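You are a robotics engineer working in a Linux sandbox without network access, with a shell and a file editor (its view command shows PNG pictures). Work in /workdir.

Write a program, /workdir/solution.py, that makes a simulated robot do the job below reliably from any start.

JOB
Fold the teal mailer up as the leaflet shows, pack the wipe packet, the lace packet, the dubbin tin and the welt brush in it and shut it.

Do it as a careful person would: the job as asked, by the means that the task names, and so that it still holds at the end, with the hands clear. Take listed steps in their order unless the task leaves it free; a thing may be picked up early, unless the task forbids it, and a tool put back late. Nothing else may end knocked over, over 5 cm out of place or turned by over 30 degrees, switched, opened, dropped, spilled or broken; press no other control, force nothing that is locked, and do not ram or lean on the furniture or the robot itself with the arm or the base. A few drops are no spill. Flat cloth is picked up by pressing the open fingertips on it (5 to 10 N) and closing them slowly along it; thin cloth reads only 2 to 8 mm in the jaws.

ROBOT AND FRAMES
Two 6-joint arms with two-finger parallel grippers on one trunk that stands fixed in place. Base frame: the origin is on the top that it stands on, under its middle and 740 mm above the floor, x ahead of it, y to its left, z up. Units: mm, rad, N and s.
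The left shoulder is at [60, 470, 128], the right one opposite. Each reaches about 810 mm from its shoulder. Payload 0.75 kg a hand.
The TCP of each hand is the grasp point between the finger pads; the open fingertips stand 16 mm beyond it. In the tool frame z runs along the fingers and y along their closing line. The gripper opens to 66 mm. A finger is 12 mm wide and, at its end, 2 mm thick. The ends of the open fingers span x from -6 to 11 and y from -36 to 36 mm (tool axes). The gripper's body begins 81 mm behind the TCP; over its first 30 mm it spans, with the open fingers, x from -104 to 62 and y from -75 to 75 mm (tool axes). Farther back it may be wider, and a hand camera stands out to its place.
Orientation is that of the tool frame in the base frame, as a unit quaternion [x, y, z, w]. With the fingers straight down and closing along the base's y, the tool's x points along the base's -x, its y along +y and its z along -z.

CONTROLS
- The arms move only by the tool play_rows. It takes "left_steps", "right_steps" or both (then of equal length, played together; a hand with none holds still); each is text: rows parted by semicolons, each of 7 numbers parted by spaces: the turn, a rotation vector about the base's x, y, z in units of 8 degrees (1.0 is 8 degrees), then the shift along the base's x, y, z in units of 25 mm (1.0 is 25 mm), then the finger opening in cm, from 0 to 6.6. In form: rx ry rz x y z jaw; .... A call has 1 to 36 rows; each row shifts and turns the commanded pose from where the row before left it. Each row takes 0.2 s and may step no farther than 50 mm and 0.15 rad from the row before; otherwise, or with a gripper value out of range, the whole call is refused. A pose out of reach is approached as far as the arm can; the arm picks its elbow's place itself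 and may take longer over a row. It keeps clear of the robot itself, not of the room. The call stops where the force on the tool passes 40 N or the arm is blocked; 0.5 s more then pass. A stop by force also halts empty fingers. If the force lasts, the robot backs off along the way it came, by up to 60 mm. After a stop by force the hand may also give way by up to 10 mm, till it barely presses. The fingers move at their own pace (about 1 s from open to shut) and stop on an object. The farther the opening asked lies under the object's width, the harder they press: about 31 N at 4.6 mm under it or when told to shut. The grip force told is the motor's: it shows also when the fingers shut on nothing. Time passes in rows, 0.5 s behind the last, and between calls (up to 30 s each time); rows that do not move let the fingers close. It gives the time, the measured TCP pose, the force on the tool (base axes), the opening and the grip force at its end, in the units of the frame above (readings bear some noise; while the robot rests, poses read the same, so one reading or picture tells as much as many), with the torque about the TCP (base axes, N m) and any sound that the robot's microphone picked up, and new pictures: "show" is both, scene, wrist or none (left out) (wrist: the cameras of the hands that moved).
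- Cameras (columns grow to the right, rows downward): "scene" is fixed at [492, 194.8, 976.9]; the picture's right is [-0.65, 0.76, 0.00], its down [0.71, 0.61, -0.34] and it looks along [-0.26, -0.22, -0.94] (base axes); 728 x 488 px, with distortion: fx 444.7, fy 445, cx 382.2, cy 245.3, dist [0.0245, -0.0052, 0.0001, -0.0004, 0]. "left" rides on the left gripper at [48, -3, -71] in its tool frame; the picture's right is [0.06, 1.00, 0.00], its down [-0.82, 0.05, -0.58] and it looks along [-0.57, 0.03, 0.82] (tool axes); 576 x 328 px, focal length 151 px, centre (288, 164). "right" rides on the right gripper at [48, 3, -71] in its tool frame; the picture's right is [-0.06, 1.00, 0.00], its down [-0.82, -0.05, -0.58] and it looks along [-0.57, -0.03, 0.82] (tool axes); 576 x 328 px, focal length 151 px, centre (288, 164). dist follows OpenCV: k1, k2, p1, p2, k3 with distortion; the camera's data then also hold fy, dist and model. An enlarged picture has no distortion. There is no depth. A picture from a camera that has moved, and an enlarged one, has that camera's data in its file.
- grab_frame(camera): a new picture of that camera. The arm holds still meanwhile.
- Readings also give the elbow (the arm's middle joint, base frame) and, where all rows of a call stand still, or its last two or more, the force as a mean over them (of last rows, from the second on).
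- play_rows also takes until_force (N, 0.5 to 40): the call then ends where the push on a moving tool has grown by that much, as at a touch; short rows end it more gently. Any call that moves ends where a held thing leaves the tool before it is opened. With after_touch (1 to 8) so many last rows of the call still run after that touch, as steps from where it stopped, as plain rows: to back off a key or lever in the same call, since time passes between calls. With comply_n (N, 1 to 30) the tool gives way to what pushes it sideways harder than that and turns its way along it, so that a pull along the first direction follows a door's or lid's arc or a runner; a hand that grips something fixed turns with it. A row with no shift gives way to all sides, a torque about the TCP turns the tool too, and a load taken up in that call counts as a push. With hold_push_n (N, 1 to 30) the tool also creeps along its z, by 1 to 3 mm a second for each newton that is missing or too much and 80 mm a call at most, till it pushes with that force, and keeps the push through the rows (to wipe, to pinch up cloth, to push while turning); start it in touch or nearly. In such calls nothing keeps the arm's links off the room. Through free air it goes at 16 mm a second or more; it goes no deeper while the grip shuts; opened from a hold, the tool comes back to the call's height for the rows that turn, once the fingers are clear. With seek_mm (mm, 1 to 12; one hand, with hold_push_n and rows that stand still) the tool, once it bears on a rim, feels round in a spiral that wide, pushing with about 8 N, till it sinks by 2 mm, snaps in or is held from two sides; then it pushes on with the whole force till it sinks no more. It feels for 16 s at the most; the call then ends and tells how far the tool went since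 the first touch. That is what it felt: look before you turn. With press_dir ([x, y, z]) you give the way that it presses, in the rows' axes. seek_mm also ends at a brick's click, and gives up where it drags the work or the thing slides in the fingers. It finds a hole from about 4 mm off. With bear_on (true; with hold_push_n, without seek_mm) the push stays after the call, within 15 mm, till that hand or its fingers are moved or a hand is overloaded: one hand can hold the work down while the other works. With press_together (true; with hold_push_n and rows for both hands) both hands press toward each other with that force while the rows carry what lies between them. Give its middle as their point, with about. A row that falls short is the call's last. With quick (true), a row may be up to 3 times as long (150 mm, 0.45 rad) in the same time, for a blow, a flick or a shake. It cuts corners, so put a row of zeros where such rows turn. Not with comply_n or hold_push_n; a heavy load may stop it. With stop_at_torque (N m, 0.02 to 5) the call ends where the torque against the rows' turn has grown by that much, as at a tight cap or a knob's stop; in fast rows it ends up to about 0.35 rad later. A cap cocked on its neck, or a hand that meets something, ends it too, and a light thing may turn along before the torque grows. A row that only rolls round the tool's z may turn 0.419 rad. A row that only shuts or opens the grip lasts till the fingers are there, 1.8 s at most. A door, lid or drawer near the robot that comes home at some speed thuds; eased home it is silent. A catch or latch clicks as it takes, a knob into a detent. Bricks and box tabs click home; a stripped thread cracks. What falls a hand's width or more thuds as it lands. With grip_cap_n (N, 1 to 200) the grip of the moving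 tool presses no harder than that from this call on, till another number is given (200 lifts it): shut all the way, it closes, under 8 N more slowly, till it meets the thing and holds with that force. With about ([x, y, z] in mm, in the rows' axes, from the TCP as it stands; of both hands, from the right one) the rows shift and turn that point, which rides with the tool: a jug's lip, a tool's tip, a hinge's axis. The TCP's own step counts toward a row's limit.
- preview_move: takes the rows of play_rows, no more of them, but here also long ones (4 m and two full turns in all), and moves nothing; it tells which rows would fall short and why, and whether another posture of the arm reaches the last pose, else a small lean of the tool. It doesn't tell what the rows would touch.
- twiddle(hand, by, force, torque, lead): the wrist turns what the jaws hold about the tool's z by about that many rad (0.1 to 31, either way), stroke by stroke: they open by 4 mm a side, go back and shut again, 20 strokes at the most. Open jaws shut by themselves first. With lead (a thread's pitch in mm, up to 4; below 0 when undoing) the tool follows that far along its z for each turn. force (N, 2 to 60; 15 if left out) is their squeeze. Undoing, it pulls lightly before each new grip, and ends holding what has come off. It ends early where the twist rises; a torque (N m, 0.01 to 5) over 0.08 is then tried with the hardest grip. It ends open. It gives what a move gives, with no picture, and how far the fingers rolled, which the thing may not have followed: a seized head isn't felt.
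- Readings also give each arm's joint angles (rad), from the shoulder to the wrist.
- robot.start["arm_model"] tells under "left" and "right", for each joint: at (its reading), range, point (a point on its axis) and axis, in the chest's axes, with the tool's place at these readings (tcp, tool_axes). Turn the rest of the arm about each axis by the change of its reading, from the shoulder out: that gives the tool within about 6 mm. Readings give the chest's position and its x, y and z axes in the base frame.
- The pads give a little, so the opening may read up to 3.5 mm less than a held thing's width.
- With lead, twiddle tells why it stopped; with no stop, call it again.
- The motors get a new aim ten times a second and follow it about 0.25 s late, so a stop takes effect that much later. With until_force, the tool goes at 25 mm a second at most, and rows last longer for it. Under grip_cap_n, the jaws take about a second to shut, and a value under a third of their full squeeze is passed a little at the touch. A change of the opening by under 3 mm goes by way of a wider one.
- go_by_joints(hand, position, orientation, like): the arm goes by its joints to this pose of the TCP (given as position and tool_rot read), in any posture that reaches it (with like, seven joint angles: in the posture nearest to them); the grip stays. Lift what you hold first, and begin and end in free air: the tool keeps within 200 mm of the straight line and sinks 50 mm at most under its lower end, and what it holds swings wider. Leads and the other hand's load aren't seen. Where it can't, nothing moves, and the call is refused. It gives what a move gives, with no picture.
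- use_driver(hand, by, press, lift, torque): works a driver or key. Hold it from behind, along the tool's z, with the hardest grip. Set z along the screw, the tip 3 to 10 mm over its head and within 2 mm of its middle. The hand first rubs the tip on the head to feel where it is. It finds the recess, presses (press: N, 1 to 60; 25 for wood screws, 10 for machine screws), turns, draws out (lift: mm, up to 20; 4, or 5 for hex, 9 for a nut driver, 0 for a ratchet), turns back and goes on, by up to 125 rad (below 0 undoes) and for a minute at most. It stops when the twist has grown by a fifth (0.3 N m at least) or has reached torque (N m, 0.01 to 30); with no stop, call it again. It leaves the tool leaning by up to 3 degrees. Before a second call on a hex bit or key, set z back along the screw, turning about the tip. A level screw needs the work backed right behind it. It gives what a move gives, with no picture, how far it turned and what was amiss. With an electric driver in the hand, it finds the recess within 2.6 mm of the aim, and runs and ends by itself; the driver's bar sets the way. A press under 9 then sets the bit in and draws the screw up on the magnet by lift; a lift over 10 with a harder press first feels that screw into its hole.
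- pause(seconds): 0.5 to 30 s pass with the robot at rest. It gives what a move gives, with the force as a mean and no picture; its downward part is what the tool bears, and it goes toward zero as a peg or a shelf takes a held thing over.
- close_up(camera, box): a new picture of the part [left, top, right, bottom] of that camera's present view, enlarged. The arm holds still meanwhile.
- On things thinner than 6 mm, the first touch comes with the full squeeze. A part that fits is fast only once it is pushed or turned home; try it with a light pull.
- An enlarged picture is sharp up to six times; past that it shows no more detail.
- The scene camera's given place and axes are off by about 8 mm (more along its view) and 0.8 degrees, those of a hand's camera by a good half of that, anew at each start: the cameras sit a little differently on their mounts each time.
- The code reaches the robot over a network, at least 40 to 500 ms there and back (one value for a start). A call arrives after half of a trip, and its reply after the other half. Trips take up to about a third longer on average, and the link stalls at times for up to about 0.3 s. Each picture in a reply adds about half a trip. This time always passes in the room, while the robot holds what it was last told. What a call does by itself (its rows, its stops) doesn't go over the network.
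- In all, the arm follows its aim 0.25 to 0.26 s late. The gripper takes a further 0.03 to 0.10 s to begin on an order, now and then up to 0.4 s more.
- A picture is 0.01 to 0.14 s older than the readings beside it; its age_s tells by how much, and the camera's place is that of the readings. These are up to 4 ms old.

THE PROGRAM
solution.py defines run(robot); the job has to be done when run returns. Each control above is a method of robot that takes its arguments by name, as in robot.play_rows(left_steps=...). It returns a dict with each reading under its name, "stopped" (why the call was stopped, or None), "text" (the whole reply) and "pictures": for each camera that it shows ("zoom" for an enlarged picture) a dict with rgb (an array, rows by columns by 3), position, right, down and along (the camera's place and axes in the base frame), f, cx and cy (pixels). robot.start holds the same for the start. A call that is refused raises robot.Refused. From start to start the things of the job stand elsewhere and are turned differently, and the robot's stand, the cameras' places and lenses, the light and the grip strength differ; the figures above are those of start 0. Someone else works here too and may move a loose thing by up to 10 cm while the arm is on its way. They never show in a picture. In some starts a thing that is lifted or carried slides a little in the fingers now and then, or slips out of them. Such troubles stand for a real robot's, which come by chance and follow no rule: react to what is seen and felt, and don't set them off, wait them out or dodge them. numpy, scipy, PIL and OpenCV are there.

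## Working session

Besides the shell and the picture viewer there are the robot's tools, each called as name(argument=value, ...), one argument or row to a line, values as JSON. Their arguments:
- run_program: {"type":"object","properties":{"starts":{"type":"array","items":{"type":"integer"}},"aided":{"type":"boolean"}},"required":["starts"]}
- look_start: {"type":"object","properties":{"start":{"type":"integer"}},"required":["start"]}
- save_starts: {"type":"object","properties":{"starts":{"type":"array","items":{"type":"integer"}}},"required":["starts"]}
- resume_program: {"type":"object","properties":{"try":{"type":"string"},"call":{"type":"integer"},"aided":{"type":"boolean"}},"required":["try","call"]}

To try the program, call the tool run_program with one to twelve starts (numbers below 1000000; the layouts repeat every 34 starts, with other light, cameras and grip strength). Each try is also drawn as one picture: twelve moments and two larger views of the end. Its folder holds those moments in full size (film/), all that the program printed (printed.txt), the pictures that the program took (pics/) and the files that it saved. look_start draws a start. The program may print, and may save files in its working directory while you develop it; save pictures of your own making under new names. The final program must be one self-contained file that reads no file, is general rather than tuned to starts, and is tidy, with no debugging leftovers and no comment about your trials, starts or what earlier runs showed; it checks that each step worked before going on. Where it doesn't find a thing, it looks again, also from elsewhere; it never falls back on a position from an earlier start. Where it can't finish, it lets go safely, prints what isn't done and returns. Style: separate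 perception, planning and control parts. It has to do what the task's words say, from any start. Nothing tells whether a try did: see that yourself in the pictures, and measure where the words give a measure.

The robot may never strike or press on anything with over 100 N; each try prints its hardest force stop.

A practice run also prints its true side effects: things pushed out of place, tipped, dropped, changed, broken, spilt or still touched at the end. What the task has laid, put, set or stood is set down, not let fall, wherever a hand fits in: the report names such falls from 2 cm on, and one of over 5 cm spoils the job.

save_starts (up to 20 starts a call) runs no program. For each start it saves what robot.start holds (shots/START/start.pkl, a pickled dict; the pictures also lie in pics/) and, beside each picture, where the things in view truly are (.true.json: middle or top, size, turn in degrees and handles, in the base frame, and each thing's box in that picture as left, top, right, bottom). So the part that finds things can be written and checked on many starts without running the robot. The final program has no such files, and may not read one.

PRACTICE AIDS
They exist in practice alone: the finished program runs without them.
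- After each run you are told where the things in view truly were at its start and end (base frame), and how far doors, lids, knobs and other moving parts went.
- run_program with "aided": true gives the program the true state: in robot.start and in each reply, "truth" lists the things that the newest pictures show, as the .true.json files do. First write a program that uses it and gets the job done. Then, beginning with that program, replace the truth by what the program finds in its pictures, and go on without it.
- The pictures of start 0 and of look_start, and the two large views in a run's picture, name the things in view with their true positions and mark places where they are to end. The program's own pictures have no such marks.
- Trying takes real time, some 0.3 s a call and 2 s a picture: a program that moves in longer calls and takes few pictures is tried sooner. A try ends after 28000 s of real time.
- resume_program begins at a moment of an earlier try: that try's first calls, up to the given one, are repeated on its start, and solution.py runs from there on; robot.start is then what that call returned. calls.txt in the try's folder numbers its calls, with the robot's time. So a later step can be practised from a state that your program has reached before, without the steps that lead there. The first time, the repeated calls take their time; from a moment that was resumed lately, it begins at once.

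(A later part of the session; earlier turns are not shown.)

```bash
cd /workdir; ls; wc -l src/* dev/* tools/*.py
```

```text
build.py
dev
lg
mk
old
pics
runs
shots
solution.py
src
start0
tools
view
   111 src/1_geometry.py
   130 src/2_model.py
   247 src/3_perception.py
    95 src/4_things.py
   297 src/5_control.py
   282 src/6_planning.py
   117 src/7_lookout.py
   463 src/8_steps.py
     2 dev/e.py
   109 dev/hooks.py
    21 tools/L.py
    92 tools/dry.py
    31 tools/fric.py
    18 tools/lay.py
    10 tools/mast.py
    14 tools/mont.py
    16 tools/rect.py
    16 tools/sag.py
    11 tools/stiff.py
     8 tools/stiff2.py
     8 tools/stiff3.py
    28 tools/t1.py
    38 tools/t2.py
    33 tools/t3.py
    19 tools/t4.py
     6 tools/t5.py
     6 tools/t6.py
    25 tools/t7.py
    20 tools/t8.py
  2273 total
```

```bash
cd /workdir; cat src/1_geometry.py src/2_model.py
```

```text
"""Fold a roll-end mailer from its flat blank, pack four things in it and shut it.

Parts: geometry, the mailer's model, perception, arm control, planning, and the job's steps.
Lengths are in mm, forces in N, crease angles in degrees, joint angles in rad.
"""
from dataclasses import dataclass, replace
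from functools import partial
from itertools import product

import cv2
import numpy as np
from scipy.spatial.transform import Rotation

# ======================================================================================
# Geometry
# ======================================================================================

LEFT, RIGHT = 1, -1
SIDES = (LEFT, RIGHT)
HAND = {LEFT: "left", RIGHT: "right"}
EX, EY, UP = np.eye(3)


class Trouble(Exception):
    """A step did not go as planned; it may be tried again."""


def sind(angle):
    return np.sin(np.radians(angle))


def cosd(angle):
    return np.cos(np.radians(angle))


def unit(v):
    v = np.asarray(v, float)
    return v / np.maximum(np.linalg.norm(v, axis=-1, keepdims=True), 1e-9)


def turn(axis, angle):
    """The rotation by `angle` rad about a unit axis."""
    x, y, z = axis
    cross = np.array([[0, -z, y], [z, 0, -x], [-y, x, 0]])
    return np.eye(3) + np.sin(angle) * cross + (1 - np.cos(angle)) * cross @ cross


def rotvec(R):
    return Rotation.from_matrix(R).as_rotvec()


def pose(p=(0, 0, 0), R=np.eye(3)):
    T = np.eye(4)
    T[:3, :3], T[:3, 3] = R, p
    return T


def hinged(point, axis, angle):
    """The motion that turns by `angle` rad about the line through `point`."""
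    R = turn(axis, angle)
    return pose(point - R @ point, R)


def planar(x, y, yaw):
    return pose([x, y, 0], turn(UP, yaw))


def yaw_of(T):
    return np.arctan2(T[1, 0], T[0, 0])


def twist(x):
    return pose(x[:3], turn(unit(x[3:6]), np.linalg.norm(x[3:6])))


def inverse(T):
    return pose(-T[:3, :3].T @ T[:3, 3], T[:3, :3].T)


def put(T, points):
    return np.asarray(points, float) @ T[:3, :3].T + T[:3, 3]


def blend(A, B, t):
    """The pose at the fraction t of the straight way from A to B."""
    spin = rotvec(B[:3, :3] @ A[:3, :3].T)
    return pose(A[:3, 3] + (B[:3, 3] - A[:3, 3]) * t, turn(unit(spin), np.linalg.norm(spin) * t) @ A[:3, :3])


def frame(z, y):
    """Axes with the given z, and y as near to the given one as it can be."""
    z = unit(z)
    y = unit(y - z * np.dot(y, z))
    return np.c_[np.cross(y, z), y, z]


def robust_step(residuals, x, sigma, scale, weight=1.0):
    """One Gauss-Newton step that discounts residuals beyond `scale`; x has a zero-mean prior of width sigma.

    Returns the new x, the residuals there and the covariance of x.
    """
    r = residuals(x)
    J = np.array([(residuals(x + 0.01 * e) - r) / 0.01 for e in np.diag(sigma)]).T.reshape(len(r), len(x))
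    step = np.zeros(len(x))
    for width in scale * np.array([3, 3, 1, 1, 1, 1]):
        w = weight / (1 + ((r + J @ step) / width) ** 2)
        information = J.T @ (J * w[:, None]) + np.eye(len(x))
        step = -np.linalg.solve(information, J.T @ (w * r) + x / sigma)
    return x + step * sigma, r + J @ step, np.linalg.inv(information) * np.outer(sigma, sigma)


# ======================================================================================
# The mailer's model
#
# Its frame lies under the middle of its floor: X runs toward the front wall, Y to the
# robot's left. A name that ends in + or - is the panel on the +Y or -Y side.
# ======================================================================================

CARD = 3.0
FRONT, BACK, LID, TUCK = 59.0, -59.0, -120.4, -235.0  # X of the creases on the flat blank
EAR, OUTER, TOP, INNER, WING = 95.0, 98.2, 159.4, 166.1, 87.6  # Y of the creases on the + side
SIGN = {LEFT: "+", RIGHT: "-"}


@dataclass
class Panel:
    parent: str
    pivot: np.ndarray
    axis: np.ndarray
    outline: np.ndarray


def cut_blank():
    panels = {}

    def add(name, parent, pivot, axis, outline):
        panels[name] = Panel(parent, np.array([*pivot, CARD / 2]), axis, np.array(outline, float))

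    def add_whole(name, parent, x, axis, half):
        add(name, parent, (x, 0), axis, half + [(a, -b) for a, b in half[::-1]])

    notch = [(119.7 - 11 * sind(a), 11 * cosd(a)) for a in (0, 30, 60, 89)]
    add_whole("floor", "", 0, EY, [(FRONT, OUTER), (BACK, OUTER)])
    add_whole("front", "floor", FRONT, -EY, [(FRONT, EAR), (119.7, EAR)] + notch)
    add_whole("back", "floor", BACK, EY, [(BACK, EAR), (LID, EAR)])
    add_whole("lid", "back", LID, EY, [(LID, WING), (TUCK, WING)])
    add_whole("tuck", "lid", TUCK, EY, [(TUCK, 82.3), (-268, 82.3), (-279, 79.4), (-287, 71.3), (-290, 60.3)])

    def both_ends(half):
        return half + [(-a, b) for a, b in half[::-1]]

    ear = [(62.5, EAR), (118.2, EAR), (116, 124.8), (101.9, 149.4), (66.5, 149.4), (62.5, 145.4)]
    inner = [(56.4, INNER), (53.3, 224.4), (42, 224.4), (40, 226), (22, 226), (20, 224.4)]
    wing = [(-123.3, WING), (-228, WING), (-210, 138.6), (-171.3, 138.6), (-149, 125.5), (-135, 113), (-126, 100)]
    for side, sign in SIGN.items():
        for name, parent, y, outline in (
            ("front ear", "front", EAR, ear),
            ("back ear", "back", EAR, [(-a, b) for a, b in ear]),
            ("outer", "floor", OUTER, both_ends([(FRONT, OUTER), (60.4, 104), (60.4, TOP)])),
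            ("top", "outer" + sign, TOP, both_ends([(56.4, TOP), (56.4, INNER)])),
            ("inner", "top" + sign, INNER, both_ends(inner)),
            ("wing", "lid", WING, wing),
        ):
            add(name + sign, parent, (0, side * y), side * EX, [(a, side * b) for a, b in outline])
    return panels


PANELS = cut_blank()
INDEX = {name: i for i, name in enumerate(PANELS)}


def fold(angles):
    """The placement of each panel, in the order of PANELS, for the given crease angles."""
    placed = np.tile(np.eye(4), (len(PANELS), 1, 1))
    for i, (name, panel) in enumerate(PANELS.items()):
        if panel.parent:
            placed[i] = placed[INDEX[panel.parent]] @ hinged(panel.pivot, panel.axis, np.radians(angles.get(name, 0)))
    return placed


def outside(name, angles, X, Y):
    """Where the blank's point (X, Y) lies on the outer face of a panel, and the normal that points away from it."""
    T = fold(angles)[INDEX[name]]
    return put(T, [X, Y, 0]), -T[:3, 2]


def carried_by(names):
    """Which panels move with the creases of the named ones."""
    moved = set(names)
    for name, panel in PANELS.items():
        if panel.parent in moved:
            moved.add(name)
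    return np.array([name in moved for name in PANELS])


def draw_blank():
    """The flat blank at 2 pixels a mm, each pixel holding its panel's index, or -1."""
    chart = np.full((1300, 1300), -1, np.int16)
    for i, panel in enumerate(PANELS.values()):
        cv2.fillPoly(chart, [np.int32(np.round((panel.outline * 2 + 650) * 16))], i, shift=4)
    return chart


CHART = draw_blank()


def panel_at(xy):
    cell = np.clip(xy * 2 + 650.5, 0, 1299).astype(int)
    return CHART[cell[..., 1], cell[..., 0]]


@dataclass
class Samples:
    """Points along the panels' outlines, on the flat blank."""

    panel: np.ndarray
    xy: np.ndarray
    tangent: np.ndarray
    outward: np.ndarray
    crease: np.ndarray


def sample_outlines(step=4.0):
    rows = []
    for i, panel in enumerate(PANELS.values()):
        corners, following = panel.outline, np.roll(panel.outline, -1, 0)
        winding = np.sign((corners[:, 0] * following[:, 1] - corners[:, 1] * following[:, 0]).sum())
        for a, b in zip(corners, following):
            count, tangent = int(np.linalg.norm(b - a) / step), unit(b - a)
            outward = winding * np.array([tangent[1], -tangent[0]])
            for xy in a + (b - a) * (np.arange(count)[:, None] + 0.5) / max(count, 1):
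                neighbour = panel_at(xy + outward)
                if neighbour < i or neighbour < 0:  # a crease is sampled once, with the panel that it carries
                    rows.append([i, *xy, *tangent, 0, *outward, 0, neighbour >= 0])
    rows = np.array(rows)
    return Samples(rows[:, 0].astype(int), rows[:, 1:3], rows[:, 3:6], rows[:, 6:9], rows[:, 9] > 0)


SAMPLES = sample_outlines()
```

```bash
cd /workdir; cat src/5_control.py
```

```text
# ======================================================================================
# Control: the arms' kinematics, and moving their soft joints
# ======================================================================================

UPPER_ARM, FOREARM, WRIST, ELBOW_BEND = 305.85, 300.0, 199.7, 1.3748
FLANGE = np.array([[0, 0, 1.0], [0, 1, 0], [-1, 0, 0]])
LOWEST = np.array([-3.03, -1.79, 0.06, -3.03, -1.81, -3.03])
HIGHEST = np.array([3.03, 1.2, 3.08, 3.03, 2.18, 3.03])
EASY = np.array([0.9, 0.3, 1.2, 0, 1.6, 0])  # of an arm's postures, the one nearest to this is taken
STIFFNESS = np.array([45, 265, 227, 25, 70, 10.0])  # N m a rad
PLAY = np.array([3.5, 10.5, 8.5, 4, 4.5, 3]) / 1000  # how far friction holds each joint back
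TIP = np.array([0, 0, 16.0])  # the fingertips in the tool frame
# How far off the joints' zeros, the arm's foot and the camera's mount may be.
ERROR_SIGMA = np.r_[0.008, 0.01, 0.01, [0.03] * 3, [2] * 3, [0.01] * 3, 4, 4, 5, [0.008] * 3]


def shoulder(side):
    return np.array([60, 470 * side, 128.0])


def chain(side, q):
    """The tool's pose, and a point on each joint's axis with its direction."""
    waist = turn(UP, -side * q[0])
    elbow = shoulder(side) + waist @ turn(EY, q[1] - ELBOW_BEND) @ EX * UPPER_ARM
    forearm = waist @ turn(EY, q[1] + q[2] - np.pi / 2)
    wrist = elbow + forearm[:, 0] * FOREARM
    rolled = forearm @ turn(EX, -side * q[3])
    bent = rolled @ turn(EY, q[4])
    R = bent @ turn(EX, -side * q[5]) @ FLANGE
    points = np.array([shoulder(side), shoulder(side), elbow, wrist, wrist, wrist])
    axes = np.array([-side * UP, waist[:, 1], waist[:, 1], -side * forearm[:, 0], rolled[:, 1], -side * bent[:, 0]])
    return pose(wrist + R[:, 2] * WRIST, R), points, axes


def solve_joints(side, T, near):
    """The joint angles nearest to `near` that give the tool pose T, or None where it is too far."""
    wrist = T[:3, 3] - T[:3, 2] * WRIST - shoulder(side)
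    span = np.linalg.norm(wrist)
    if span > UPPER_ARM + FOREARM - 0.5:
        return None
    heading, rise = np.arctan2(wrist[1], wrist[0]), np.arctan2(wrist[2], np.hypot(*wrist[:2]))
    upper = rise + np.arccos((UPPER_ARM**2 + span**2 - FOREARM**2) / (2 * UPPER_ARM * span))
    lower = rise - np.arccos((FOREARM**2 + span**2 - UPPER_ARM**2) / (2 * FOREARM * span))
    W = (turn(UP, heading) @ turn(EY, -lower)).T @ T[:3, :3] @ FLANGE.T
    postures = []
    for s in (1, -1):
        roll, twirl = np.arctan2(s * W[1, 0], -s * W[2, 0]), np.arctan2(s * W[0, 1], s * W[0, 2])
        bend = s * np.arccos(np.clip(W[0, 0], -1, 1))
        q = np.array([-side * heading, ELBOW_BEND - upper, np.pi / 2 - ELBOW_BEND + upper - lower, -side * roll, bend, -side * twirl])
        q[[3, 5]] += 2 * np.pi * np.round((near - q)[[3, 5]] / (2 * np.pi))
        postures.append(q)
    return min(postures, key=lambda q: np.abs(q - near) @ [1, 1, 1, 1, 3, 1])


def tool_at(tip, z, y, finger=0.0):
    """The tool pose that puts the point `finger` mm along y from between the fingertips at `tip`."""
    R = frame(z, y)
    return pose(np.asarray(tip, float) - R @ (TIP + finger * EY), R)


@dataclass
class Way:
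    """One goal of a hand; what is None stays as it is."""

    pose: np.ndarray = None
    jaw: float = None
    push: np.ndarray = (0, 0, 0)  # the force that the hand is to exert there
    finger: float = 0.0  # where along the tool's y that force acts
    speed: float = None
    swing: bool = False  # straight through the joints' angles, not through space
    rows: int = 0  # the least number of rows; if given, the jaws go gradually too


class Arm:
    """One arm: its readings, its calibration, and what it has been told."""

    def __init__(self, side, reply):
        self.side, self.name = side, HAND[side]
        self.errors = np.zeros(len(ERROR_SIGMA))
        self.read(reply)
        self.rest_here()
        self.jaw = min(self.width, 66)
        self.mount = inverse(self.reading) @ told_pose(reply["pictures"][self.name])

    def read(self, reply):
        self.reading = pose(reply[self.name + "_position"], Rotation.from_quat(reply[self.name + "_tool_rot"]).as_matrix())
        self.q = np.delete(np.array(reply[self.name + "_joint angles"], float), 2)
        finer = solve_joints(self.side, self.reading, self.q)
        if finer is not None and np.abs(finer - self.q).max() < 0.02:
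            self.q = finer
        self.width = reply[self.name + "_gripper_width"]

    def rest_here(self):
        """Take the measured pose for the commanded one, as the robot does after a stop."""
        self.command, self.goal = self.reading, self.true()
        self.aim = self.loaded = self.q
        self.lead, self.trim, self.push = np.zeros(6), np.zeros(6), np.zeros(4)
        self.adrift = True  # rows then count from a pose that is only roughly known

    def foot(self, errors):
        origin = pose(shoulder(self.side) * [1, 1, 0])
        return origin @ twist(errors[6:12]) @ inverse(origin)

    def true(self, q=None, errors=None):
        """Where the tool truly is at these joint readings."""
        errors = self.errors if errors is None else errors
        return self.foot(errors) @ chain(self.side, (self.q if q is None else q) + errors[:6])[0]

    def camera(self, q=None, errors=None):
        errors = self.errors if errors is None else errors
        return self.true(q, errors) @ self.mount @ twist(errors[12:])

    def tip(self):
        return put(self.true(), TIP)

    def lag(self):
        return put(self.goal, TIP) - self.tip()

    def miss(self):
        tips = TIP + np.outer([0.5, -0.5], EY) * self.jaw
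        return np.linalg.norm(put(self.true(), tips) - put(self.goal, tips), axis=1).max()

    def posture(self, T, near=EASY):
        """The joint readings at which the tool truly has the pose T, or None."""
        q = solve_joints(self.side, inverse(self.foot(self.errors)) @ T, near)
        if q is not None:
            q = q - self.errors[:6]
            if (q > LOWEST).all() and (q < HIGHEST).all():
                return q
        return None

    def reach(self, T, near=EASY):
        q = self.posture(T, near)
        if q is None:
            raise Trouble(f"the {self.name} hand cannot reach {np.round(T[:3, 3])}")
        return q

    def path(self, start, q0, end, swing):
        """The joint angles as a function of the fraction of the way."""
        if swing:
            q1 = self.reach(end)
            return lambda t: q0 + (q1 - q0) * t
        guides = [q0]
        for t in np.arange(1, 9) / 8:
            guides.append(self.reach(blend(start, end, t), guides[-1]))
        return lambda t: self.reach(blend(start, end, t), guides[round(t * 8)])

    def command_for(self, q, push, jaw):
        """Command the pose at which the soft joints stand at q against gravity, friction and the push.

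        Returns the step from the previous command, in the units of a row.
        """
        T, points, axes = chain(self.side, q)
        loaded = q + np.cross(axes, put(T, TIP + push[3] * EY) - points) @ push[:3] / 1000 / STIFFNESS

        def leverage(arm):
            return -np.cross(axes, arm)[:, 2]

        sag = (leverage(points[3] - points) * [0, 22, 27, 0, 0, 0] + leverage(points[2] - points) * [0, 28, 0, 0, 0, 0]) / 1e6
        sag += leverage(T[:3, 2]) * [0, 3, 4, 9, 2, 0] / 1e3
        self.lead = np.clip(self.lead + (loaded - self.loaded) / 0.0015, -1, 1)
        before, self.command = self.command, chain(self.side, loaded - sag + self.trim + self.lead * PLAY)[0]
        self.aim, self.loaded, self.push, self.jaw, self.goal = q, loaded, push, jaw, self.true(q)
        spin = rotvec(self.command[:3, :3] @ before[:3, :3].T)
        return np.r_[np.degrees(spin) / 8, (self.command[:3, 3] - before[:3, 3]) / 25]


class Rig:
    """Both arms and the cameras."""

    def __init__(self, robot):
        self.robot = robot
        self.arm = {side: Arm(side, robot.start) for side in SIDES}
        self.lens = {name: View(picture) for name, picture in robot.start["pictures"].items()}
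        self.scene_correction = np.eye(4)
        self.clicks = 0

    def take(self, reply):
        for arm in self.arm.values():
            arm.read(reply)
        self.clicks += str(reply.get("heard", "")).count("click")
        return reply

    def view(self, side=None, points=None):
        """A picture by a hand's camera, or by the scene camera; if points are given, enlarged to just hold them."""
        name = HAND.get(side, "scene")
        lens = self.lens[name]
        camera = self.arm[side].camera() if side else self.scene_correction @ lens.pose
        if points is None:
            view = View(self.robot.grab_frame(camera=name)["pictures"][name], self.scene_correction)
        else:
            pixels = np.clip(lens.project(points, camera)[0], 0, lens.size)
            half = max(np.ptp(pixels, axis=0) / lens.size) / 2
            half = np.clip(half, 0.1, 0.48) * lens.size
            middle = np.clip((pixels.min(0) + pixels.max(0)) / 2, half, lens.size - half)
            box = [int(v) for v in np.r_[middle - half, middle + half]]
            view = View(self.robot.close_up(camera=name, box=box)["pictures"]["zoom"], self.scene_correction)
        if side:
            told = self.arm[side].reading @ self.arm[side].mount
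            view.pose = camera @ inverse(told) @ inverse(self.scene_correction) @ view.pose
        return view

    def jump(self, side, q):
        """Send an arm to these joint angles outright, even through its wrist's stretched posture."""
        arm = self.arm[side]
        arm.trim = np.zeros(6)
        arm.command_for(q, np.zeros(4), arm.jaw)
        try:
            self.take(self.robot.go_by_joints(
                hand=arm.name,
                position=arm.command[:3, 3].tolist(),
                orientation=Rotation.from_matrix(arm.command[:3, :3]).as_quat().tolist(),
                like=np.insert(q, 2, 0).tolist(),
            ))
        except self.robot.Refused as refusal:
            arm.rest_here()
            raise Trouble(str(refusal)) from refusal
        arm.adrift = False

    def move(self, ways, speed=150, spin=0.65, hold=0, **options):
        """Lead each hand through its list of ways, the lists in step; `hold` rows of rest follow."""
        for side, (first, *_) in ways.items():
            if first.swing:
                arm = self.arm[side]
                q = arm.reach(first.pose)
                if arm.adrift or q[4] * arm.aim[4] < 0.1:
                    self.jump(side, q)
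        last = {side: (self.arm[side].goal, self.arm[side].aim, self.arm[side].push, self.arm[side].jaw) for side in ways}
        rows = {side: [] for side in ways}
        for i in range(max(map(len, ways.values()))):
            legs, count = {}, 1
            for side, sequence in ways.items():
                way, arm = sequence[min(i, len(sequence) - 1)], self.arm[side]
                start, q0, push0, jaw0 = last[side]
                end, jaw = start if way.pose is None else way.pose, jaw0 if way.jaw is None else way.jaw
                path, push = arm.path(start, q0, end, way.swing), np.r_[way.push, way.finger]
                if way.swing:
                    arm.trim = arm.trim * 0.4
                poses = [chain(side, path(t))[0] for t in np.linspace(0, 1, 9)]
                steps = [inverse(a) @ b for a, b in zip(poses, poses[1:])]
                seconds = 8 * max(max(np.linalg.norm(s[:3, 3]) / (way.speed or speed), np.linalg.norm(rotvec(s[:3, :3])) / spin) for s in steps)
                count = max(count, way.rows, int(np.ceil(seconds / 0.2 - 1e-6)))
                legs[side] = (path, push0, push, jaw0 if way.rows else jaw, jaw)
                last[side] = (end, path(1), push, jaw)
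            for side, (path, push0, push, jaw0, jaw) in legs.items():
                rows[side] += [(path(t), push0 + (push - push0) * t, jaw0 + (jaw - jaw0) * t) for t in np.arange(1, count + 1) / count]
        self.play({side: r + r[-1:] * hold for side, r in rows.items()}, **options)

    def play(self, rows, **options):
        """Play rows of (joint angles, push, jaw opening); raises Trouble if the robot stops short."""
        text = {side: [] for side in rows}
        for row in zip(*rows.values()):
            steps = {side: self.arm[side].command_for(*goal) for side, goal in zip(rows, row)}
            parts = 1 + int(max(max(np.linalg.norm(s[:3]) / 1.05, np.linalg.norm(s[3:]) / 1.95) for s in steps.values()))
            for side, step in steps.items():
                jaw = np.clip(self.arm[side].jaw / 10, 0, 6.6)
                text[side] += [" ".join(f"{v:.4f}" for v in (*step / parts, jaw))] * parts
        for first in range(0, max(map(len, text.values())), 36):
            call = {HAND[side] + "_steps": ";".join(lines[first:first + 36]) for side, lines in text.items()}
            reply = self.take(self.robot.play_rows(**call, **options, show="none"))
            short = [str(reply[key]) for key in reply if "out of reach" in key]
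            if reply["stopped"] or short:
                for arm in self.arm.values():
                    arm.rest_here()
                raise Trouble(reply["stopped"] or short[0])

    def settle(self, sides, within=0.7):
        """In free air: work the joints through their friction until the fingertips stand where they should."""
        for _ in range(4):
            off = [self.arm[side] for side in sides if self.arm[side].miss() > within]
            if not off:
                return
            for arm in off:
                error = arm.aim - arm.q
                far, along = np.abs(error) > 0.0007, arm.lead * np.sign(error) > 0.9
                arm.trim = arm.trim + np.clip(error, -0.015, 0.015) * far * np.where(along, 1, 0.3)
                arm.lead = np.where(far, np.sign(error), arm.lead)
            self.play({arm.side: [(arm.aim, arm.push, arm.jaw)] for arm in off})

    def follow(self, side, ways, within=3.0, tries=3, down=None):
        """Lead the fingertips through the ways against a load that is learnt from how far they trail.

        Only the arm's soft directions need that: round its waist, and upright unless `down` fixes that push.
        """
        arm = self.arm[side]
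        for way in ways:
            for _ in range(tries):
                radial = (arm.tip() - shoulder(side)) * [1, 1, 0]
                sideways = np.cross(UP, unit(radial))
                give = radial @ radial / 1000 / STIFFNESS[0]  # mm a newton
                across = np.clip(arm.push[:3] @ sideways + arm.lag() @ sideways / give, -9, 9)
                upward = np.clip(arm.push[2] + 0.7 * arm.lag()[2], -12, 12) if down is None else -down
                self.move({side: [replace(way, push=across * sideways + upward * UP, rows=2)]})
                if np.hypot(arm.lag() @ sideways, arm.lag()[2] * (down is None)) < within:
                    break
```

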